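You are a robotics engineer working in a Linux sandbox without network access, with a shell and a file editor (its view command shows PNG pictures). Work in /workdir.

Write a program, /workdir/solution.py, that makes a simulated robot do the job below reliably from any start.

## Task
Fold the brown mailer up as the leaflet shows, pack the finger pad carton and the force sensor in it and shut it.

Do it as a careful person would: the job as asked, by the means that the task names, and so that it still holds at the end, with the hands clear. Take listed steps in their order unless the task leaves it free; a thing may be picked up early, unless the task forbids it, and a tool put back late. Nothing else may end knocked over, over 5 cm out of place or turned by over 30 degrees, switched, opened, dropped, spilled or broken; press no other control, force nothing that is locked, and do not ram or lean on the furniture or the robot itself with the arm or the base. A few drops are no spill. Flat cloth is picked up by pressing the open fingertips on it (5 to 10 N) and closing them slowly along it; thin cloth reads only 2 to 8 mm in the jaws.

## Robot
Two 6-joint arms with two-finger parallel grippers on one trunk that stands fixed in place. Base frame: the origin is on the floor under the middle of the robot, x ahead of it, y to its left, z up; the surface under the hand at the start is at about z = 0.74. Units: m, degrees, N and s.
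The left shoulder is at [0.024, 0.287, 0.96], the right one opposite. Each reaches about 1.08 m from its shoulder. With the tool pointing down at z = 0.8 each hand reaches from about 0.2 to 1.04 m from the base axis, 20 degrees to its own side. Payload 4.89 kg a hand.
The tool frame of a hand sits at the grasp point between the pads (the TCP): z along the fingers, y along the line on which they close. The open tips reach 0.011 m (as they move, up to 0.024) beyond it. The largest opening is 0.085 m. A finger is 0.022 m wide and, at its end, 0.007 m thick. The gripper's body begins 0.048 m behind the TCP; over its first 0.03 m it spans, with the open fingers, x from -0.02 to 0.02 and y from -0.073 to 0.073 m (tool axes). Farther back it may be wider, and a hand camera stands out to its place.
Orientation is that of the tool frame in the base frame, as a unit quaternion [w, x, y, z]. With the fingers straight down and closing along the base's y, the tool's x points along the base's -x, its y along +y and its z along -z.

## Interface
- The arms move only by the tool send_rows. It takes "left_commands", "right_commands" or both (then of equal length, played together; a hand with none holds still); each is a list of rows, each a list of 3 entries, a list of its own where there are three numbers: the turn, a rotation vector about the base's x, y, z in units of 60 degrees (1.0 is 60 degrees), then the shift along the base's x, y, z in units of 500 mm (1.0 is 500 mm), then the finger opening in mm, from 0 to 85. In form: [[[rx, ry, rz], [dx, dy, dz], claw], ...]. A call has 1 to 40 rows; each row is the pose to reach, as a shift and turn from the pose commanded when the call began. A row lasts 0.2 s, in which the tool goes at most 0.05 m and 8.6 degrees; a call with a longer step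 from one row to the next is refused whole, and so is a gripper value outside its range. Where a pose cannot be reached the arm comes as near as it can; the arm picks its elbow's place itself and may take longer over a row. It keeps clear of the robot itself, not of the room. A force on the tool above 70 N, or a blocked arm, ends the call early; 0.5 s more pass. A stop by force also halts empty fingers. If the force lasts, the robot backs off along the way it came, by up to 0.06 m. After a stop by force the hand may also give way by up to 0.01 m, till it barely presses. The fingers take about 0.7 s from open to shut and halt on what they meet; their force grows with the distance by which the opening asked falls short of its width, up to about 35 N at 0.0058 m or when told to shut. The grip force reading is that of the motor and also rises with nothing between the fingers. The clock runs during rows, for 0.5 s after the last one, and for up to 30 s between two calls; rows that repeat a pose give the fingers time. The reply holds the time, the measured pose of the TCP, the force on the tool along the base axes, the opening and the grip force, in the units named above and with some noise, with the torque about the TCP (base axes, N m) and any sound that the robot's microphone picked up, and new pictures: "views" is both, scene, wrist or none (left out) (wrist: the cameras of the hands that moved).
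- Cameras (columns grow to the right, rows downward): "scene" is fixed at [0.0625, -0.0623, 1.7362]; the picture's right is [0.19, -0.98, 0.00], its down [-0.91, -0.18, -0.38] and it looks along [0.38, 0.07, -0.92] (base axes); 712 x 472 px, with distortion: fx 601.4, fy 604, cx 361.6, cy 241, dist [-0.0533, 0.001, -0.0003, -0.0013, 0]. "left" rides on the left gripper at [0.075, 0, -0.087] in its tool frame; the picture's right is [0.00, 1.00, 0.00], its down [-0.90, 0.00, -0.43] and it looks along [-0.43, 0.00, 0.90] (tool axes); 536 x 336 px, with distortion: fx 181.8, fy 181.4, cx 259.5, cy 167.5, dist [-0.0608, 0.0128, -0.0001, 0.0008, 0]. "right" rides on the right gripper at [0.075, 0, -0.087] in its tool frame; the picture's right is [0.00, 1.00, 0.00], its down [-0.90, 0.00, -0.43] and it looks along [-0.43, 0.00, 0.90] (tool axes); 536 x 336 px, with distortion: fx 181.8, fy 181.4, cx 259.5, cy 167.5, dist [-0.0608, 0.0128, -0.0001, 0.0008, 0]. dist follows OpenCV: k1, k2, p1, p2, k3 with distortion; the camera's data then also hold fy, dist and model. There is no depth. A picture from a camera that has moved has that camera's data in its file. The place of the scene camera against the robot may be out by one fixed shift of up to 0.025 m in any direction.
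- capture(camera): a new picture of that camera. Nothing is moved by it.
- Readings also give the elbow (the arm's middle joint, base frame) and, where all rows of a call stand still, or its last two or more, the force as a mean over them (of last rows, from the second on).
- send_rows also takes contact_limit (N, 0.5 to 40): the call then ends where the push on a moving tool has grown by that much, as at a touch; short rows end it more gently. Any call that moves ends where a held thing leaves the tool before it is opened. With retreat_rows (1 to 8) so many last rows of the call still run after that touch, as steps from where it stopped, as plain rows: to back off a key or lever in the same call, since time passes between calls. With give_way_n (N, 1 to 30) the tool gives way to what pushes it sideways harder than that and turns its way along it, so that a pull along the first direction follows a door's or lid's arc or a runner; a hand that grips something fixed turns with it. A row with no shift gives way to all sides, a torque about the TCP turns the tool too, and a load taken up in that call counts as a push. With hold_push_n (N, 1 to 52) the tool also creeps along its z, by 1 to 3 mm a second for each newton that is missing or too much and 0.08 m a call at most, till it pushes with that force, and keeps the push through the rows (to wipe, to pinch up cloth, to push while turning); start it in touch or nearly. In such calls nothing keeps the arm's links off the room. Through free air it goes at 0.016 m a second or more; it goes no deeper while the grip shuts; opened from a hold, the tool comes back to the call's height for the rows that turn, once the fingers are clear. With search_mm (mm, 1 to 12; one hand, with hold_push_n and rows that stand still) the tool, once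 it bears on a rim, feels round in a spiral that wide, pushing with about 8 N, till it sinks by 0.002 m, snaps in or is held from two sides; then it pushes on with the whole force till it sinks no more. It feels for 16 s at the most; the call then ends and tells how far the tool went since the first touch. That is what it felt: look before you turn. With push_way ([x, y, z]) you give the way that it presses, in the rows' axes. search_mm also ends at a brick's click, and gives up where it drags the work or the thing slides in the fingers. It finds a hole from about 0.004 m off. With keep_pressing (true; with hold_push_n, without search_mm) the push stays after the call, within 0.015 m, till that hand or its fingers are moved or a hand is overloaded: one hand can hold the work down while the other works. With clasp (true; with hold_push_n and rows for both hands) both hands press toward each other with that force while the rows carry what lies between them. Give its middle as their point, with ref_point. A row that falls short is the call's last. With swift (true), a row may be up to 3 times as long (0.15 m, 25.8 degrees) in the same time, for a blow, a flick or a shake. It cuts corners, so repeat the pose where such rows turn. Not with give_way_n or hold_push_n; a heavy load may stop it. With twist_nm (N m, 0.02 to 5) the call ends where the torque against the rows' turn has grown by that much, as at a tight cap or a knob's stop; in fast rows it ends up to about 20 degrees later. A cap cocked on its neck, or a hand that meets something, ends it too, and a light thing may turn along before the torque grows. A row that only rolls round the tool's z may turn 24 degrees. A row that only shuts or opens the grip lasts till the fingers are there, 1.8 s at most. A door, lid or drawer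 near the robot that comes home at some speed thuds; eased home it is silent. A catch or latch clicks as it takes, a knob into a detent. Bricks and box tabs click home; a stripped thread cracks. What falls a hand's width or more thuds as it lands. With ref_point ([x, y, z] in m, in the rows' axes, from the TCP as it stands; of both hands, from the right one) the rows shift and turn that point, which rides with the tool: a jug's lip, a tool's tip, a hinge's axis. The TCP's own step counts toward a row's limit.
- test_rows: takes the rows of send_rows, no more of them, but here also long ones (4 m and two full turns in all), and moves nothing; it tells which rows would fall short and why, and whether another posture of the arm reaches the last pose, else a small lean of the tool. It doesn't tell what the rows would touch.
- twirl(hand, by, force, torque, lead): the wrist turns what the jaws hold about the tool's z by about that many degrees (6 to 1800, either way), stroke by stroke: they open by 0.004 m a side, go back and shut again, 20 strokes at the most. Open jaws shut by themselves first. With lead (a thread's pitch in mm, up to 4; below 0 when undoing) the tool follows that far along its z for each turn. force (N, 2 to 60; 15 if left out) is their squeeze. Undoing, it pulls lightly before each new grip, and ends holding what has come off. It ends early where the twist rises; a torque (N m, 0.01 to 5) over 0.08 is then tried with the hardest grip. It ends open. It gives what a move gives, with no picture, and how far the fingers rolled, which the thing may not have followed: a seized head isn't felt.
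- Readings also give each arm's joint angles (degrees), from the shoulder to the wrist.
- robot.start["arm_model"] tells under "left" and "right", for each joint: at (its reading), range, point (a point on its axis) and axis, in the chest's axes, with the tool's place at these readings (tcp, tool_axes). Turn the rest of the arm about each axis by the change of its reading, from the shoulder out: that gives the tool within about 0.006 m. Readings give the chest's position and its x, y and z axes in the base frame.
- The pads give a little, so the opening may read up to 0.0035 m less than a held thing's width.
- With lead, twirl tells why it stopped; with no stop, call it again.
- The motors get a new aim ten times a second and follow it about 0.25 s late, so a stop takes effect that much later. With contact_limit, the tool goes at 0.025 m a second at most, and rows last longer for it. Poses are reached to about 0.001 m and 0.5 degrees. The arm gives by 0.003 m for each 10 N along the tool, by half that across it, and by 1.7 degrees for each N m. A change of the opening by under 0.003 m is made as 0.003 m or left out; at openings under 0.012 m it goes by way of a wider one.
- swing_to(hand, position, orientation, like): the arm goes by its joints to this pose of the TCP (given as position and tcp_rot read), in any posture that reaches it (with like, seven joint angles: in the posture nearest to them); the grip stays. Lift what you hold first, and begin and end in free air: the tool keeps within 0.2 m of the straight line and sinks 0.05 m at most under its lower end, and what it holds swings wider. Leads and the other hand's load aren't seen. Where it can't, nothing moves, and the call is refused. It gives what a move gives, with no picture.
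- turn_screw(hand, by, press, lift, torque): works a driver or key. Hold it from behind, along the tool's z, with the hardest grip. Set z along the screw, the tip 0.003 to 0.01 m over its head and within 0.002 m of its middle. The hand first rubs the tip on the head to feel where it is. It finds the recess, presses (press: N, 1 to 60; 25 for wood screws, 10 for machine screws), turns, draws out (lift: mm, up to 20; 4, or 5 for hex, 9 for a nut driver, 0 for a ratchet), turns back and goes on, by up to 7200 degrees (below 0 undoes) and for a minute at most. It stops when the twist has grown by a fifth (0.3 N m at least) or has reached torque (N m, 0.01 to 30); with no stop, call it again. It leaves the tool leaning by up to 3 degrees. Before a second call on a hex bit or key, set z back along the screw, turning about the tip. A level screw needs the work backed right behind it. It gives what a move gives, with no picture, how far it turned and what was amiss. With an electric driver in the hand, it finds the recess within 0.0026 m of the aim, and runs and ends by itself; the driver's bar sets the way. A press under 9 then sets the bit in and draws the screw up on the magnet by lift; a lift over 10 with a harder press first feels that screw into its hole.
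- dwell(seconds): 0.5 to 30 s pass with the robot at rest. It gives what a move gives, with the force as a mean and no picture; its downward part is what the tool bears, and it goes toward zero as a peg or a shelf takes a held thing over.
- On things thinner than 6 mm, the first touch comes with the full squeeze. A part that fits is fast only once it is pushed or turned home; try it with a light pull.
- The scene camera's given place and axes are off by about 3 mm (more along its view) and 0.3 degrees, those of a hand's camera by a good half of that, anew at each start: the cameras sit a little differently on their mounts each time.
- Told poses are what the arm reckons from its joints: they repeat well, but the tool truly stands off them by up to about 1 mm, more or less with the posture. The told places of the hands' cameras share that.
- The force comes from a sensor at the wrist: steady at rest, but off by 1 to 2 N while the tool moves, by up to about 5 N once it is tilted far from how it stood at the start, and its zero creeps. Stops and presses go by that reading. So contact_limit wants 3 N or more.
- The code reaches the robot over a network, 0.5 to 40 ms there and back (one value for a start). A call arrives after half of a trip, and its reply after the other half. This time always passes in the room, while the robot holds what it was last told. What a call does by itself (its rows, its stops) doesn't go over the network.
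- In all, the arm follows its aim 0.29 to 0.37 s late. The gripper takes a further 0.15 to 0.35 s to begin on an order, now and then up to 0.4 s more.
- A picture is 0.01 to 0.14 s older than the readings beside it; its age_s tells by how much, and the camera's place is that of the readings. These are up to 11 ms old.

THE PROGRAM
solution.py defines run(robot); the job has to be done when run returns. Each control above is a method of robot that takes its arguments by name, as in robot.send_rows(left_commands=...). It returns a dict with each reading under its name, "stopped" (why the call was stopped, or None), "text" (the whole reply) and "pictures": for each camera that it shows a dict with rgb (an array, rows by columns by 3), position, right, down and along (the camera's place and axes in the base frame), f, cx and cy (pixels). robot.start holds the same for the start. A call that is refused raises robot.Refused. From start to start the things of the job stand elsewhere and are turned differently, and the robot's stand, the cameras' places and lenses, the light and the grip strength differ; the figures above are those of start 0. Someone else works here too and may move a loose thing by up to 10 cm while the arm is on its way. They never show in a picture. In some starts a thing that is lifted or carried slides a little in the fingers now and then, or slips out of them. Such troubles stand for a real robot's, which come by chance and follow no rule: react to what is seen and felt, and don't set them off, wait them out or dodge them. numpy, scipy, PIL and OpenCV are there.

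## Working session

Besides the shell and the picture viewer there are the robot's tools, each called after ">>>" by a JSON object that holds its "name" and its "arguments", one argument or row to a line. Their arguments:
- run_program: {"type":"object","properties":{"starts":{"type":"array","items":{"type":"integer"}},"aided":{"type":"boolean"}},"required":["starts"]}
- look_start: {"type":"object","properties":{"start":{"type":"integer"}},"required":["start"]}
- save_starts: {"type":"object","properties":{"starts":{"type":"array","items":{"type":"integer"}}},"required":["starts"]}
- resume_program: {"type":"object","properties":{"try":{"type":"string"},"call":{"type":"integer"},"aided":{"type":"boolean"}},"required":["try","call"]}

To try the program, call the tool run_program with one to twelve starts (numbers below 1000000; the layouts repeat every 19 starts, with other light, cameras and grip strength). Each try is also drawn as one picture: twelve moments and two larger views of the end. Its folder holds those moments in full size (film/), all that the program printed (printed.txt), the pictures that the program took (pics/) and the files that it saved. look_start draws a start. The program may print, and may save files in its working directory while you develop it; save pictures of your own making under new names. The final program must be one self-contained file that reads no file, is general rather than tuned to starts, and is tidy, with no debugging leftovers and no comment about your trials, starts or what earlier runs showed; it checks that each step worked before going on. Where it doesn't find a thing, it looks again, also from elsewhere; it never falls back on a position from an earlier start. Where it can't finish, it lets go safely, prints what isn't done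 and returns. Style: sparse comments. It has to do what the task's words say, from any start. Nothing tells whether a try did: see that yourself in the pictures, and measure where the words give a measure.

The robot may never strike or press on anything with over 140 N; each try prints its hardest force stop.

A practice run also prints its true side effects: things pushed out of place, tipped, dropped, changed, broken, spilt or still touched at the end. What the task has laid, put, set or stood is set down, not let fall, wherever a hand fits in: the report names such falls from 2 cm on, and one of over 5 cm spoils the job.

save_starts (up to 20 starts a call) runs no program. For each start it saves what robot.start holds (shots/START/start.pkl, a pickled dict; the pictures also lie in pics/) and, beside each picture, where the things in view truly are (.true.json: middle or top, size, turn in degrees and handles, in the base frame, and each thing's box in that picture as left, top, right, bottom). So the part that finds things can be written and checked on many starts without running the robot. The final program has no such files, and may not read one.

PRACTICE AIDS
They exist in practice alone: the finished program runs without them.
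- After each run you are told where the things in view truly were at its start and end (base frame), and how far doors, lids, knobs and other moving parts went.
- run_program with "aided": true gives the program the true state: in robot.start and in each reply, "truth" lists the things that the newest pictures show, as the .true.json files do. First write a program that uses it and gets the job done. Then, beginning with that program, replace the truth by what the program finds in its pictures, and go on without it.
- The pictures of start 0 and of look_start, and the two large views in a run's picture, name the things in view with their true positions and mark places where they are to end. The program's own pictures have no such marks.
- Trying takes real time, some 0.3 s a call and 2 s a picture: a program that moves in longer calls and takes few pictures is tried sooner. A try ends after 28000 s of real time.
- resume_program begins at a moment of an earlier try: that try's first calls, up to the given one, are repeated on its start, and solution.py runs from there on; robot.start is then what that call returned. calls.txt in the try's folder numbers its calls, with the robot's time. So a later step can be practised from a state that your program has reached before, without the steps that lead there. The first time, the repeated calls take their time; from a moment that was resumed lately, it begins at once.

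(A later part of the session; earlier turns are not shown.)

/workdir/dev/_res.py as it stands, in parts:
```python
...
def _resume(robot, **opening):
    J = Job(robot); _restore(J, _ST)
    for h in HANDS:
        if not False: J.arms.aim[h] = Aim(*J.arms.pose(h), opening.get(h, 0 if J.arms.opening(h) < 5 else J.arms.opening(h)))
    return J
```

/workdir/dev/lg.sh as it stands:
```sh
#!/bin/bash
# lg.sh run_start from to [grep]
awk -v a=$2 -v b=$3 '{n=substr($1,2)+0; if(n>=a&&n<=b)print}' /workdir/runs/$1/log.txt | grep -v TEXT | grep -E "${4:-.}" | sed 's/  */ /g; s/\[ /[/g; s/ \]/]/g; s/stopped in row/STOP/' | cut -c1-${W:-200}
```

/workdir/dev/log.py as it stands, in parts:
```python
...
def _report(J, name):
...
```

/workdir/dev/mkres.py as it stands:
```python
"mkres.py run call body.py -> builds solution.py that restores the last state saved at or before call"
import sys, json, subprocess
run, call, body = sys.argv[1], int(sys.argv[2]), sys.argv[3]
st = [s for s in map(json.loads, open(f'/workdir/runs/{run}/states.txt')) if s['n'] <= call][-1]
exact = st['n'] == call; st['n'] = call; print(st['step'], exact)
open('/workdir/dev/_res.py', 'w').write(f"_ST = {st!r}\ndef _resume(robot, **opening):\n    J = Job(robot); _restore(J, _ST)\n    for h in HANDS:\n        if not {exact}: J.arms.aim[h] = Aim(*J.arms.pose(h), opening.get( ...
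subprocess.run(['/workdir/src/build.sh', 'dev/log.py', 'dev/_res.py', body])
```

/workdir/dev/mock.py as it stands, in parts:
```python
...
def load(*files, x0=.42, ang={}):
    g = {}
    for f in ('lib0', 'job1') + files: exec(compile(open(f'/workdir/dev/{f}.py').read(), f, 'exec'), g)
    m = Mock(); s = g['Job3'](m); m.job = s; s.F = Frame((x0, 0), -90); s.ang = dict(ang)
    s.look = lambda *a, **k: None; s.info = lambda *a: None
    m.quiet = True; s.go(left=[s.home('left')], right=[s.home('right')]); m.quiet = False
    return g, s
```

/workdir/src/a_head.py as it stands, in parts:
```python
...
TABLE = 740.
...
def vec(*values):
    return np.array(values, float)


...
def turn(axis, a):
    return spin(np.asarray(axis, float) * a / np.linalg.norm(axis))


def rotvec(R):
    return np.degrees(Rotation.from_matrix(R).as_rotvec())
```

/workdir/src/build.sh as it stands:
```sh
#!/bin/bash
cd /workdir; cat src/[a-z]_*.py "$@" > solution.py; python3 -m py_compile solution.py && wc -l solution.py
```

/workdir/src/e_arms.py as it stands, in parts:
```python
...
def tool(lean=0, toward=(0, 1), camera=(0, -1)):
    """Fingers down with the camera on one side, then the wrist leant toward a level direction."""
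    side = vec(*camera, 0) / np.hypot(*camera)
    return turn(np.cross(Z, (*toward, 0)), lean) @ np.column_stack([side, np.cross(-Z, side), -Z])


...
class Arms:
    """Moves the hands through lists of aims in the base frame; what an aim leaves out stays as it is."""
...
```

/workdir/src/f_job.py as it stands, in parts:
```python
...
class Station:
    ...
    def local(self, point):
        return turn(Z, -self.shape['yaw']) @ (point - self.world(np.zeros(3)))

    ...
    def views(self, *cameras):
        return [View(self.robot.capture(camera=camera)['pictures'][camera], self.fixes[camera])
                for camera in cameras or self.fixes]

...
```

View /workdir/runs/044_start8/film/08_713s.png

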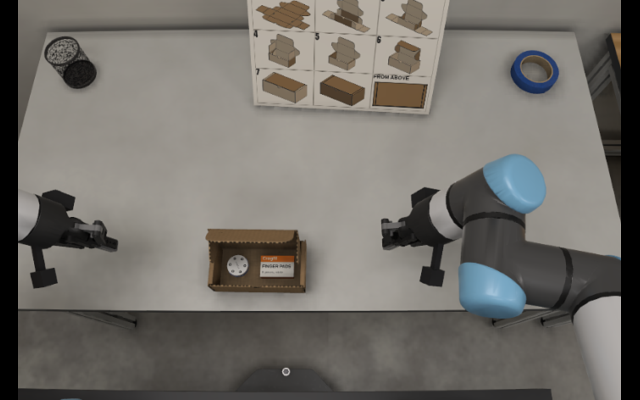

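```bash
cd /workdir && cat > dev/x.py <<'E'
def run(robot):
    J = _resume(robot, right=46)
    J.views(); _report(J, 'at stop')
    for t in J.robot.T.values():
        if 'wing' in t['name'] or 'lid' in t['name'] or 'right inner' in t['name']: print(t['name'], t.get('now'), J.local(vec(*t['pivot'])*1000) if 'pivot' in t else '', J.local(vec(*t['centre'])*1000))
E
python3 dev/mkres.py 044_start8 345 dev/x.py
```

```text
1425 solution.py
shut_lid  False
```

>>> {"name": "resume_program", "arguments": {
  "try": "044_start8",
  "call": 345,
  "aided": true
}}

```text
start 8: the program ran to its end; ended at 658 s after 3 calls; force stops 0; side effects: spares mailer lid is still touched; spares mailer flap is still touched; spares mailer left side is still touched; spares mailer left roll is still touched; picture: runs/045_start8/film.png
truly, at the start (base frame, m): brown mailer middle [0.497, -0.137, 0.741], turned -19.0 degrees; finger pad carton middle [0.406, -0.34, 0.749], turned -156.0 degrees; brown mailer inside top [0.498, -0.134, 0.743], turned -19.0 degrees; force sensor middle [0.467, 0.164, 0.749], turned 25.0 degrees; brown mailer tuck flap middle [0.572, 0.077, 0.741], turned to -0.0 degrees (shut 90.0, open 0.0); brown mailer right lid wing middle [0.646, -0.027, 0.741], turned to 0.0 degrees (shut 90.0, open 0.0); brown mailer lid middle [0.548, 0.009, 0.741], turned to -0.0 degrees (shut 90.0, open 0.0); brown mailer right back ear middle [0.626, -0.101, 0.741], turned to 0.0 degrees (shut 90.0, open 0.0); brown mailer back wall middle [0.523, -0.064, 0.741], turned to -0.0 degrees (shut 90.0, open 0.0); brown mailer left lid wing middle [0.448, 0.042, 0.741], turned to 0.0 degrees (shut 90.0, open 0.0); brown mailer left back ear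 middle [0.418, -0.029, 0.741], turned to 0.0 degrees (shut 90.0, open 0.0); brown mailer right outer wall middle [0.615, -0.178, 0.741], turned to -0.0 degrees (shut 90.0, open 0.0); brown mailer right wall top middle [0.648, -0.19, 0.741], turned to -0.0 degrees (shut 90.0, open 0.0); brown mailer right inner wall middle [0.68, -0.201, 0.741], turned to -0.0 degrees (shut 90.0, open 0.0); leaflet middle [0.887, -0.179, 0.873], turned -93.0 degrees; brown mailer right front ear middle [0.576, -0.246, 0.741], turned to -0.0 degrees (shut 90.0, open 0.0)
truly, at the end (base frame, m): brown mailer middle [0.411, -0.003, 0.741], turned -91.0 degrees; finger pad carton middle [0.414, -0.038, 0.752], turned -90.0 degrees; force sensor middle [0.415, 0.044, 0.752], turned 26.0 degrees; brown mailer tuck flap middle [0.418, -0.003, 0.914], turned to 22.8 degrees (shut 90.0, open 0.0); brown mailer left wall top middle [0.412, 0.086, 0.804], turned to 94.3 degrees (shut 90.0, open 0.0); brown mailer left lid wing middle [0.424, 0.077, 0.842], turned to 92.6 degrees (shut 90.0, open 0.0); brown mailer lid middle [0.445, -0.004, 0.848], turned to 12.5 degrees (shut 90.0, open 0.0); brown mailer left outer wall middle [0.412, 0.09, 0.773], turned to 90.3 degrees (shut 90.0, open 0.0); brown mailer left inner wall middle [0.412, 0.083, 0.773], turned to 85.1 degrees (shut 90.0, open 0.0); brown mailer right lid wing middle [0.423, -0.086, 0.842], turned to 89.7 degrees (shut 90.0, open 0.0); brown mailer front wall middle [0.364, -0.003, 0.773], turned to 89.5 degrees (shut 90.0, open 0.0); brown mailer right wall top middle [0.41, -0.094, 0.805], turned to 83.3 degrees (shut 90.0, open 0.0); brown mailer back wall middle [0.457, -0.004, 0.773], turned to 91.2 degrees (shut 90.0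, open 0.0); brown mailer right inner wall middle [0.41, -0.09, 0.775], turned to 96.0 degrees (shut 90.0, open 0.0); brown mailer right outer wall middle [0.41, -0.097, 0.773], turned to 89.6 degrees (shut 90.0, open 0.0)
truly, parts that move: brown mailer tuck flap turns from 90 (shut) to 0 (open) degrees: -0 at the start, -0 to 94.1 on the way, 22.8 at the end; brown mailer right lid wing turns from 90 (shut) to 0 (open) degrees: 0 at the start, 0 to 159.9 on the way, 89.7 at the end; brown mailer lid turns from 90 (shut) to 0 (open) degrees: -0 at the start, -1.3 to 13.8 on the way, 12.5 at the end; brown mailer right back ear turns from 90 (shut) to 0 (open) degrees: 0 at the start, -4.2 to 145.6 on the way, 89.4 at the end; brown mailer back wall turns from 90 (shut) to 0 (open) degrees: -0 at the start, -1.1 to 137.6 on the way, 91.2 at the end; brown mailer left lid wing turns from 90 (shut) to 0 (open) degrees: 0 at the start, -1.1 to 158.2 on the way, 92.6 at the end; brown mailer left back ear turns from 90 (shut) to 0 (open) degrees: 0 at the start, -1.1 to 147.2 on the way, 89.9 at the end; brown mailer right outer wall turns from 90 (shut) to 0 (open) degrees: -0 at the start, -0.8 to 90.4 on the way, 89.6 at the end
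brown mailer left lid wing 92.6 [-81.8  36.2 107. ] [-80.7  13.2 102. ]
brown mailer lid 12.5 [ 0.1 45.5 64. ] [  0.2  34.5 108. ]
brown mailer right lid wing 89.7 [ 82.2  34.9 107. ] [ 82.3  12.9 102. ]
brown mailer right inner wall 96.0 [86.3 -0.1 65. ] [86.3 -0.1 35. ]
```

```bash
cd /workdir && ls runs/045_start8/pics; python3 -c "
import cv2,glob,numpy as np
p=sorted(glob.glob('runs/045_start8/pics/*.png'))
ims=[cv2.imread(f) for f in p if 'scene' not in f][-2:]
cv2.imwrite('v/a.png',np.vstack([cv2.resize(i,None,fx=1.5,fy=1.5) for i in ims]))
"
```

```text
395_scene.json
395_scene.png
396_left.json
396_left.png
397_right.json
397_right.png
```

View /workdir/runs/045_start8/film.png

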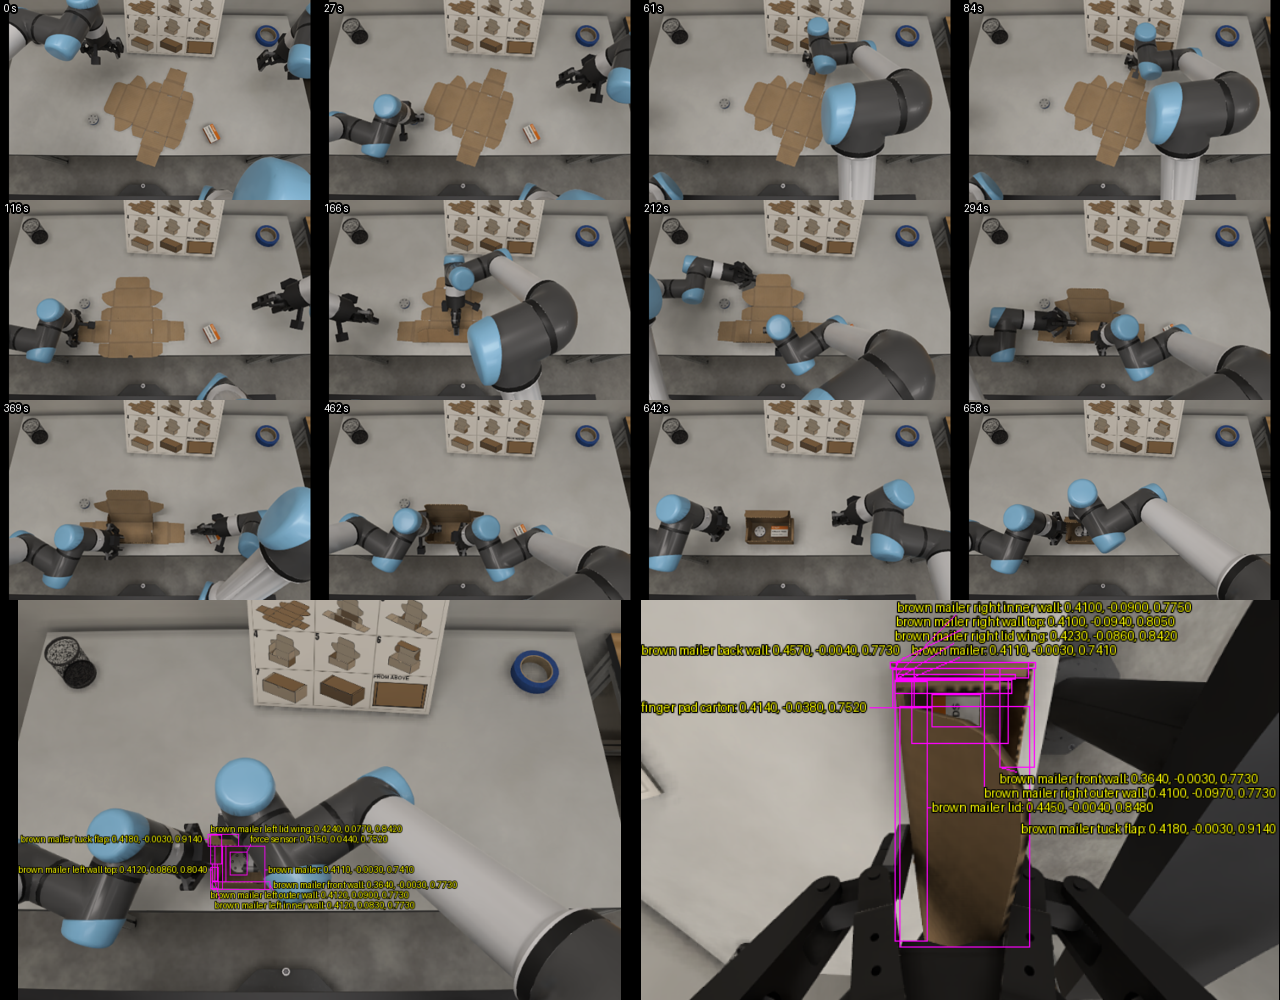

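```bash
cd /workdir && W=330 dev/lg.sh 044_start0 199 208 | cut -c1-330; grep TEXT runs/044_start0/log.txt | tail -2 | cut -c1-500; ls shots | tr '\n' ' '; python3 - <<'E'
import json,glob
for s in range(19):
    fs=glob.glob(f'/workdir/shots/{s}/pics/*scene.true.json')
    if not fs: continue
    T=json.load(open(fs[0])); T=T if isinstance(T,list) else T.get('things',T)
    d={t['name']:t for t in T}
    print(s,*[f"{n[:6]} {[round(v*1000) for v in d[n]['centre'][:2]]} {d[n].get('yaw')}" for n in ('brown mailer','force sensor','finger pad carton') if n in d])
E
```

```text
[200 429s] rest 685 s 2 l [-240.3 -10.3 175.2] o0.0 F[0.1 -0.9 -0.5] r [239.1 -9.2 175.2] o0.0 F[-0.1 -0.9 0.5] 
[203 429s] look [417.3 -5.1 -92.4] fw=89.0 bw=88.8 l=1.6 t=-0.5 lfe=85.0 lbe=85.0 rfe=85.0 rbe=85.0 row=90.1 rwt=90.0 riw=90.0 low=89.2 lwt=90.0 liw=90.0 agree 0.74 doubt [0.2 0.2 0.1 0.4 0.8 0.8] fits 1 | ERR [-0.3 -1.5 -0.3] z-0 t0 bw=89.3 fw=89.0 liw=85.1 low=89.6 lwt=94.2 riw=85.2 row=89.6 rwt=94.1
[203 429s] find fs [368.3 -2.1 0.] 0.0 err [99.3 -247.1] yaw 85.0 tilt 0 z 0.749
[203 429s] > put_in force sensor left
[203 429s] > pick force sensor left
[204 431s] pick 721 s 6 l [-245.4 -159. 116.2] o70.0 F[0.2 -0.4 -0.1] r [239.2 -9. 175.2] o0.0 F[-0.2 -0.9 1.] 
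[205 431s] find fs [269. 244. 0.] 11.8 err [0. -1.] yaw 85.0 tilt 0 z 0.749
[206 432s] pick 721 s 3 l [-243.7 -159.4 86.3] o70.0 F[0. -0.6 -0.4] r [239.1 -8.9 175.2] o0.0 F[0.3 -1.8 0.7] left hand out of reach, approached as far as the arm can: row 1 (row 1: the arm would meet the robot's body; short by 0.006 m and 0.0 degrees)
[206 432s] STUCK pick: out of reach [417.3 -5.1 -92.4] fw=89.0 bw=88.8 l=1.6 t=-0.5 lfe=85.0 lbe=85.0 rfe=85.0 rbe=85.0 row=90.1 rwt=90.0 riw=90.0 low=89.2 lwt=90.0 liw=90.0
[206 432s] STUCK put_in: out of reach [417.3 -5.1 -92.4] fw=89.0 bw=88.8 l=1.6 t=-0.5 lfe=85.0 lbe=85.0 rfe=85.0 rbe=85.0 row=90.1 rwt=90.0 riw=90.0 low=89.2 lwt=90.0 liw=90.0
[206 432s] STUCK pack: out of reach [417.3 -5.1 -92.4] fw=89.0 bw=88.8 l=1.6 t=-0.5 lfe=85.0 lbe=85.0 rfe=85.0 rbe=85.0 row=90.1 rwt=90.0 riw=90.0 low=89.2 lwt=90.0 liw=90.0
[207 435s] let_go 1288 s 10 l [-243.7 -175. 199.4] o70.0 F[0. -0.5 -0.5] r [239.2 -8.9 175.2] o0.0 F[-0.3 -1.7 0.8] 
[208 437s] rest 685 s 6 l [-239.8 -9.6 175.] o0.0 F[-0.5 -1. -0.6] r [239.7 -9.6 175.3] o0.0 F[-0.3 -1.3 0.9] 
[34 51s] TEXT t: 50.7 | left_position: [0.4434, 0.2035, 0.7544] | left_tcp_rot: [-0.025, -0.617, 0.786, 0.03] | left_contact_force: [-0.5, 0.1, 2.2] | left_wrist_torque: [0.0, -0.04, 0.0] | left_opening: 0.0853 | left_gripper_force: 0.5 | left_joint angles: [11.8, 22.3, 0.0, 130.8, 148.7, 90.1, 88.1] | left_elbow: [0.217, 0.3801, 1.3528] | right_position: [0.4309, -0.4691, 1.0005] | right_tcp_rot: [-0.001, -0.001, 0.977, 0.214] | ri
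[95 193s] TEXT t: 193.2 | left_position: [0.4665, 0.232, 0.9567] | left_tcp_rot: [-0.276, -0.645, 0.66, -0.267] | left_contact_force: [-0.4, -0.1, -0.4] | left_wrist_torque: [-0.01, -0.05, 0.02] | left_opening: 0.0 | left_gripper_force: 19.4 | left_joint angles: [-16.7, -3.5, 0.0, 128.8, 107.8, 47.7, 65.2] | left_elbow: [0.0371, 0.406, 1.3841] | right_position: [0.4155, -0.172, 0.8508] | right_tcp_rot: [0.126, -0.688, 0.705, 0.119]
0 1 10 11 12 13 14 15 16 17 18 2 3 4 5 6 7 8 9 0 brown  [385, -17] -104.0 force  [269, 245] 85.0 finger [449, -263] -13.0
1 brown  [435, 168] -53.0 force  [541, 466] -179.0 finger [466, -112] 170.0
2 brown  [443, 109] -108.0 force  [448, 352] -107.0 finger [451, -216] -5.0
3 brown  [522, 125] -58.0 force  [494, 393] 1.0 finger [652, -215] -12.0
4 brown  [421, -67] -56.0 force  [478, 326] -65.0 finger [632, -222] -90.0
5 brown  [513, -52] -39.0 force  [489, 221] -32.0 finger [466, -257] -93.0
6 brown  [501, 109] -56.0 force  [501, 348] -162.0 finger [530, -185] -90.0
7 brown  [472, 91] -96.0 force  [596, 273] 17.0 finger [645, -217] 154.0
8 brown  [497, -137] -19.0 force  [467, 164] 25.0 finger [406, -340] -156.0
9 brown  [482, -79] -77.0 force  [590, 217] -120.0 finger [653, -235] -155.0
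10 brown  [461, 27] -125.0 force  [329, 274] 161.0 finger [597, -273] -7.0
11 brown  [531, -105] -11.0 force  [519, 280] -84.0 finger [483, -358] -108.0
12 brown  [544, -73] -63.0 force  [630, 203] 157.0 finger [476, -302] -92.0
13 brown  [534, -9] 118.0 force  [428, 228] -7.0 finger [420, -347] -6.0
14 brown  [385, -97] -98.0 force  [512, 138] -30.0 finger [488, -315] -12.0
15 brown  [517, 167] -112.0 force  [558, 434] -85.0 finger [588, -102] -30.0
16 brown  [418, -77] -128.0 force  [524, 235] 82.0 finger [437, -371] -172.0
17 brown  [496, -86] -136.0 force  [391, 266] -115.0 finger [345, -324] 14.0
18 brown  [543, -7] -134.0 force  [545, 309] -125.0 finger [590, -306] 15.0
```

```bash
cd /workdir && grep -ho "edge [0-9.]*" runs/0[34]*_start*/log.txt | cut -c1-8 | sort | uniq -c | tr '\n' ' '; cat > dev/x.py <<'E'
def run(robot):
    A = Arms(robot)
    for hand, g in (('left', 1), ('right', -1)):
      for lean in (8, -10, -20):
        for yaw in (-90, -175, -5):
            line = []
            for y in (130, 290, 420):
                best = None
                for x in range(320, 179, -20):
                    R = turn(Z, yaw) @ tool(lean, (0, -1))
                    rows = [[(rotvec(R @ A.aim[hand].axes.T) / 60).tolist(), ((vec(xx, g * y, TABLE + h) - R[:, 2] * 15 - A.aim[hand].point) / 500).tolist(), 70] for xx, h in ((400, 200), (x, 110), (x, 5))]
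                    t = robot.test_rows(**{hand + '_commands': rows})['text']
                    if x == 320 and y == 130 and lean == 8 and yaw == -90: print(t[:200])
                    if 'short' in t.replace('fall short', '') or 'meet' in t: break
                    best = x
                line.append(best)
            print(hand, lean, yaw, line)
E
src/build.sh dev/x.py
```

```text
     15 edge 223       3 edge 253      10 edge 265      18 edge 268       6 edge 289       7 edge 304      10 edge 313      11 edge 316       4 edge 325 1341 solution.py
```

>>> {"name": "run_program", "arguments": {
  "starts": [0],
  "aided": true
}}

```text
start 0: the program ran to its end; ended at 3 s after 212 calls; force stops 0; side effects: none; picture: runs/046_start0/film.png
truly, at the start (base frame, m): brown mailer middle [0.385, -0.017, 0.741], turned -104.0 degrees; finger pad carton middle [0.449, -0.263, 0.749], turned -13.0 degrees; brown mailer inside top [0.389, -0.018, 0.743], turned -104.0 degrees; force sensor middle [0.269, 0.245, 0.749], turned 85.0 degrees; brown mailer left back ear middle [0.485, 0.072, 0.741], turned to 0.0 degrees (shut 90.0, open 0.0); brown mailer left lid wing middle [0.559, 0.049, 0.741], turned to 0.0 degrees (shut 90.0, open 0.0); brown mailer left inner wall middle [0.43, 0.172, 0.741], turned to -0.0 degrees (shut 90.0, open 0.0); brown mailer left wall top middle [0.422, 0.139, 0.741], turned to -0.0 degrees (shut 90.0, open 0.0); brown mailer left outer wall middle [0.414, 0.105, 0.741], turned to -0.0 degrees (shut 90.0, open 0.0); brown mailer right lid wing middle [0.509, -0.155, 0.741], turned to 0.0 degrees (shut 90.0, open 0.0); leaflet middle [0.805, 0.055, 0.873], turned -94.0 degrees; brown mailer tuck flap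 middle [0.606, -0.07, 0.741], turned to -0.0 degrees (shut 90.0, open 0.0); brown mailer back wall middle [0.461, -0.035, 0.741], turned to -0.0 degrees (shut 90.0, open 0.0); brown mailer lid middle [0.535, -0.053, 0.741], turned to -0.0 degrees (shut 90.0, open 0.0); brown mailer left front ear middle [0.336, 0.108, 0.741], turned to -0.0 degrees (shut 90.0, open 0.0); brown mailer right back ear middle [0.433, -0.142, 0.741], turned to 0.0 degrees (shut 90.0, open 0.0)
truly, at the end (base frame, m): brown mailer middle [0.385, -0.017, 0.741], turned -104.0 degrees; finger pad carton middle [0.449, -0.263, 0.749], turned -13.0 degrees; brown mailer inside top [0.389, -0.018, 0.743], turned -104.0 degrees; force sensor middle [0.269, 0.245, 0.749], turned 85.0 degrees; brown mailer left back ear middle [0.485, 0.072, 0.741], turned to 0.0 degrees (shut 90.0, open 0.0); brown mailer left lid wing middle [0.559, 0.049, 0.741], turned to 0.0 degrees (shut 90.0, open 0.0); brown mailer left inner wall middle [0.43, 0.172, 0.741], turned to -0.0 degrees (shut 90.0, open 0.0); brown mailer left wall top middle [0.422, 0.139, 0.741], turned to -0.0 degrees (shut 90.0, open 0.0); brown mailer left outer wall middle [0.414, 0.105, 0.741], turned to -0.0 degrees (shut 90.0, open 0.0); brown mailer right lid wing middle [0.509, -0.155, 0.741], turned to 0.0 degrees (shut 90.0, open 0.0); leaflet middle [0.805, 0.055, 0.873], turned -94.0 degrees; brown mailer tuck flap middle [0.606, -0.07, 0.741], turned to -0.0 degrees (shut 90.0, open 0.0); brown mailer back wall middle [0.461, -0.035, 0.741], turned to -0.0 degrees (shut 90.0, open 0.0); brown mailer lid middle [0.535, -0.053, 0.741], turned to -0.0 degrees (shut 90.0, open 0.0); brown mailer left front ear middle [0.336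, 0.108, 0.741], turned to -0.0 degrees (shut 90.0, open 0.0); brown mailer right back ear middle [0.433, -0.142, 0.741], turned to 0.0 degrees (shut 90.0, open 0.0)
truly, parts that move: brown mailer left back ear turns from 90 (shut) to 0 (open) degrees: 0 at the start, 0 to 0 on the way, 0 at the end; brown mailer left lid wing turns from 90 (shut) to 0 (open) degrees: 0 at the start, 0 to 0 on the way, 0 at the end; brown mailer left inner wall turns from 90 (shut) to 0 (open) degrees: -0 at the start, -0 to -0 on the way, -0 at the end; brown mailer left wall top turns from 90 (shut) to 0 (open) degrees: -0 at the start, -0 to -0 on the way, -0 at the end; brown mailer left outer wall turns from 90 (shut) to 0 (open) degrees: -0 at the start, -0 to -0 on the way, -0 at the end; brown mailer right lid wing turns from 90 (shut) to 0 (open) degrees: 0 at the start, 0 to 0 on the way, 0 at the end; brown mailer tuck flap turns from 90 (shut) to 0 (open) degrees: -0 at the start, -0 to -0 on the way, -0 at the end; brown mailer back wall turns from 90 (shut) to 0 (open) degrees: -0 at the start, -0 to -0 on the way, -0 at the end
every row is in reach
left 8 -90 [200, None, None]
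left 8 -175 [240, None, None]
left 8 -5 [240, 300, None]
left -10 -90 [180, 260, 300]
left -10 -175 [240, 280, None]
left -10 -5 [240, 320, None]
left -20 -90 [180, 220, 260]
left -20 -175 [240, 240, 320]
left -20 -5 [260, None, 320]
every row is in reach
right 8 -90 [200, None, None]
right 8 -175 [240, 300, None]
right 8 -5 [240, None, None]
right -10 -90 [180, 260, 300]
right -10 -175 [240, 320, None]
right -10 -5 [240, 280, None]
right -20 -90 [180, 220, 260]
right -20 -175 [260, None, 320]
right -20 -5 [240, 240, 320]
```

```bash
cd /workdir && cat > dev/x.py <<'E'
def run(robot):
    A = Arms(robot); seen = set()
    for hand, g in (('left', 1),):
      for lean in (8, -10, -25):
        for yaw in (-90, -175, -5, 60):
            line = []
            for y in (200, 290, 380, 470, 560):
                best = None
                for x in range(440, 179, -20):
                    R = turn(Z, yaw) @ tool(lean, (0, -1))
                    rows = [[(rotvec(R @ A.aim[hand].axes.T) / 60).tolist(), ((vec(xx, g * y, TABLE + h) - R[:, 2] * 15 - A.aim[hand].point) / 500).tolist(), 70] for xx, h in ((450, 200), (x, 110), (x, 5))]
                    r = robot.test_rows(**{hand + '_commands': rows}); t = r['text']
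                    if 'every row' not in t:
                        k = re.sub(r'[\d.]+', '', t)
                        if k not in seen and len(seen) < 3: seen.add(k); print(lean, yaw, y, x, t[:420], list(r), r['stopped'])
                        break
                    best = x
                line.append(best)
            print(hand, lean, yaw, line)
E
src/build.sh dev/x.py
```

```text
1343 solution.py
```

>>> {"name": "resume_program", "arguments": {
  "try": "046_start0",
  "call": 1
}}

```text
start 0: the program ran to its end; ended at 6 s after 521 calls; force stops 0; side effects: none; picture: runs/047_start0/film.png
truly, at the start (base frame, m): brown mailer middle [0.385, -0.017, 0.741], turned -104.0 degrees; finger pad carton middle [0.449, -0.263, 0.749], turned -13.0 degrees; brown mailer inside top [0.389, -0.018, 0.743], turned -104.0 degrees; force sensor middle [0.269, 0.245, 0.749], turned 85.0 degrees; brown mailer left back ear middle [0.485, 0.072, 0.741], turned to 0.0 degrees (shut 90.0, open 0.0); brown mailer left lid wing middle [0.559, 0.049, 0.741], turned to 0.0 degrees (shut 90.0, open 0.0); brown mailer left inner wall middle [0.43, 0.172, 0.741], turned to -0.0 degrees (shut 90.0, open 0.0); brown mailer left wall top middle [0.422, 0.139, 0.741], turned to -0.0 degrees (shut 90.0, open 0.0); brown mailer left outer wall middle [0.414, 0.105, 0.741], turned to -0.0 degrees (shut 90.0, open 0.0); brown mailer right lid wing middle [0.509, -0.155, 0.741], turned to 0.0 degrees (shut 90.0, open 0.0); leaflet middle [0.805, 0.055, 0.873], turned -94.0 degrees; brown mailer tuck flap middle [0.606, -0.07, 0.741], turned to -0.0 degrees (shut 90.0, open 0.0); brown mailer back wall middle [0.461, -0.035, 0.741], turned to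 -0.0 degrees (shut 90.0, open 0.0); brown mailer lid middle [0.535, -0.053, 0.741], turned to -0.0 degrees (shut 90.0, open 0.0); brown mailer left front ear middle [0.336, 0.108, 0.741], turned to -0.0 degrees (shut 90.0, open 0.0); brown mailer right back ear middle [0.433, -0.142, 0.741], turned to 0.0 degrees (shut 90.0, open 0.0)
truly, at the end (base frame, m): brown mailer middle [0.385, -0.017, 0.741], turned -104.0 degrees; finger pad carton middle [0.449, -0.263, 0.749], turned -13.0 degrees; brown mailer inside top [0.389, -0.018, 0.743], turned -104.0 degrees; force sensor middle [0.269, 0.245, 0.749], turned 85.0 degrees; brown mailer left back ear middle [0.485, 0.072, 0.741], turned to 0.0 degrees (shut 90.0, open 0.0); brown mailer left lid wing middle [0.559, 0.049, 0.741], turned to 0.0 degrees (shut 90.0, open 0.0); brown mailer left inner wall middle [0.43, 0.172, 0.741], turned to -0.0 degrees (shut 90.0, open 0.0); brown mailer left wall top middle [0.422, 0.139, 0.741], turned to -0.0 degrees (shut 90.0, open 0.0); brown mailer left outer wall middle [0.414, 0.105, 0.741], turned to -0.0 degrees (shut 90.0, open 0.0); brown mailer right lid wing middle [0.509, -0.155, 0.741], turned to 0.0 degrees (shut 90.0, open 0.0); leaflet middle [0.805, 0.055, 0.873], turned -94.0 degrees; brown mailer tuck flap middle [0.606, -0.07, 0.741], turned to -0.0 degrees (shut 90.0, open 0.0); brown mailer back wall middle [0.461, -0.035, 0.741], turned to -0.0 degrees (shut 90.0, open 0.0); brown mailer lid middle [0.535, -0.053, 0.741], turned to -0.0 degrees (shut 90.0, open 0.0); brown mailer left front ear middle [0.336, 0.108, 0.741], turned to -0.0 degrees (shut 90.0, open 0.0); brown mailer right back ear middle [0.433, -0.142, 0.741], turned to 0.0 degrees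 (shut 90.0, open 0.0)
truly, parts that move: brown mailer left back ear turns from 90 (shut) to 0 (open) degrees: 0 at the start, 0 to 0 on the way, 0 at the end; brown mailer left lid wing turns from 90 (shut) to 0 (open) degrees: 0 at the start, 0 to 0 on the way, 0 at the end; brown mailer left inner wall turns from 90 (shut) to 0 (open) degrees: -0 at the start, -0 to -0 on the way, -0 at the end; brown mailer left wall top turns from 90 (shut) to 0 (open) degrees: -0 at the start, -0 to -0 on the way, -0 at the end; brown mailer left outer wall turns from 90 (shut) to 0 (open) degrees: -0 at the start, -0 to -0 on the way, -0 at the end; brown mailer right lid wing turns from 90 (shut) to 0 (open) degrees: 0 at the start, 0 to 0 on the way, 0 at the end; brown mailer tuck flap turns from 90 (shut) to 0 (open) degrees: -0 at the start, -0 to -0 on the way, -0 at the end; brown mailer back wall turns from 90 (shut) to 0 (open) degrees: -0 at the start, -0 to -0 on the way, -0 at the end
8 -90 200 260 left hand would fall short: row 3 (row 3: the arm would meet the robot's body; short by 0.019 m and 0.0 degrees; no clear posture reaches the last pose from here; it does with the tool turned by [-15.0, 0.0, -2.0] degrees about the base axes) ['stopped', 'text', 'left hand would fall short', 'pictures'] None
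left 8 -90 [280, 360, 380, 380, 340]
left 8 -175 [280, 340, 340, 340, 280]
8 -5 200 220 left hand would fall short: row 3 (row 3: the arm would meet the robot's body; short by 0.041 m and 0.0 degrees; no clear posture reaches the last pose from here; it does with the tool turned by [-10.0, 11.0, 1.0] degrees about the base axes) ['stopped', 'text', 'left hand would fall short', 'pictures'] None
8 -5 290 280 left hand would fall short: row 3 (row 3: the arm would meet the robot's body; short by 0.012 m and 0.0 degrees; no clear posture reaches the last pose from here; it does with the tool turned by [-1.0, -15.0, -2.0] degrees about the base axes) ['stopped', 'text', 'left hand would fall short', 'pictures'] None
left 8 -5 [240, 300, 340, 360, 340]
left 8 60 [220, 260, 300, 320, 280]
left -10 -90 [180, 260, 300, 300, 260]
left -10 -175 [240, 280, 320, 340, 320]
left -10 -5 [280, 320, 340, 320, 260]
left -10 60 [300, 360, 380, 380, 340]
left -25 -90 [180, 200, 220, 220, 200]
left -25 -175 [240, 240, 300, 340, 340]
left -25 -5 [320, 340, 320, 280, 180]
left -25 60 [380, 440, 440, 420, 360]
```

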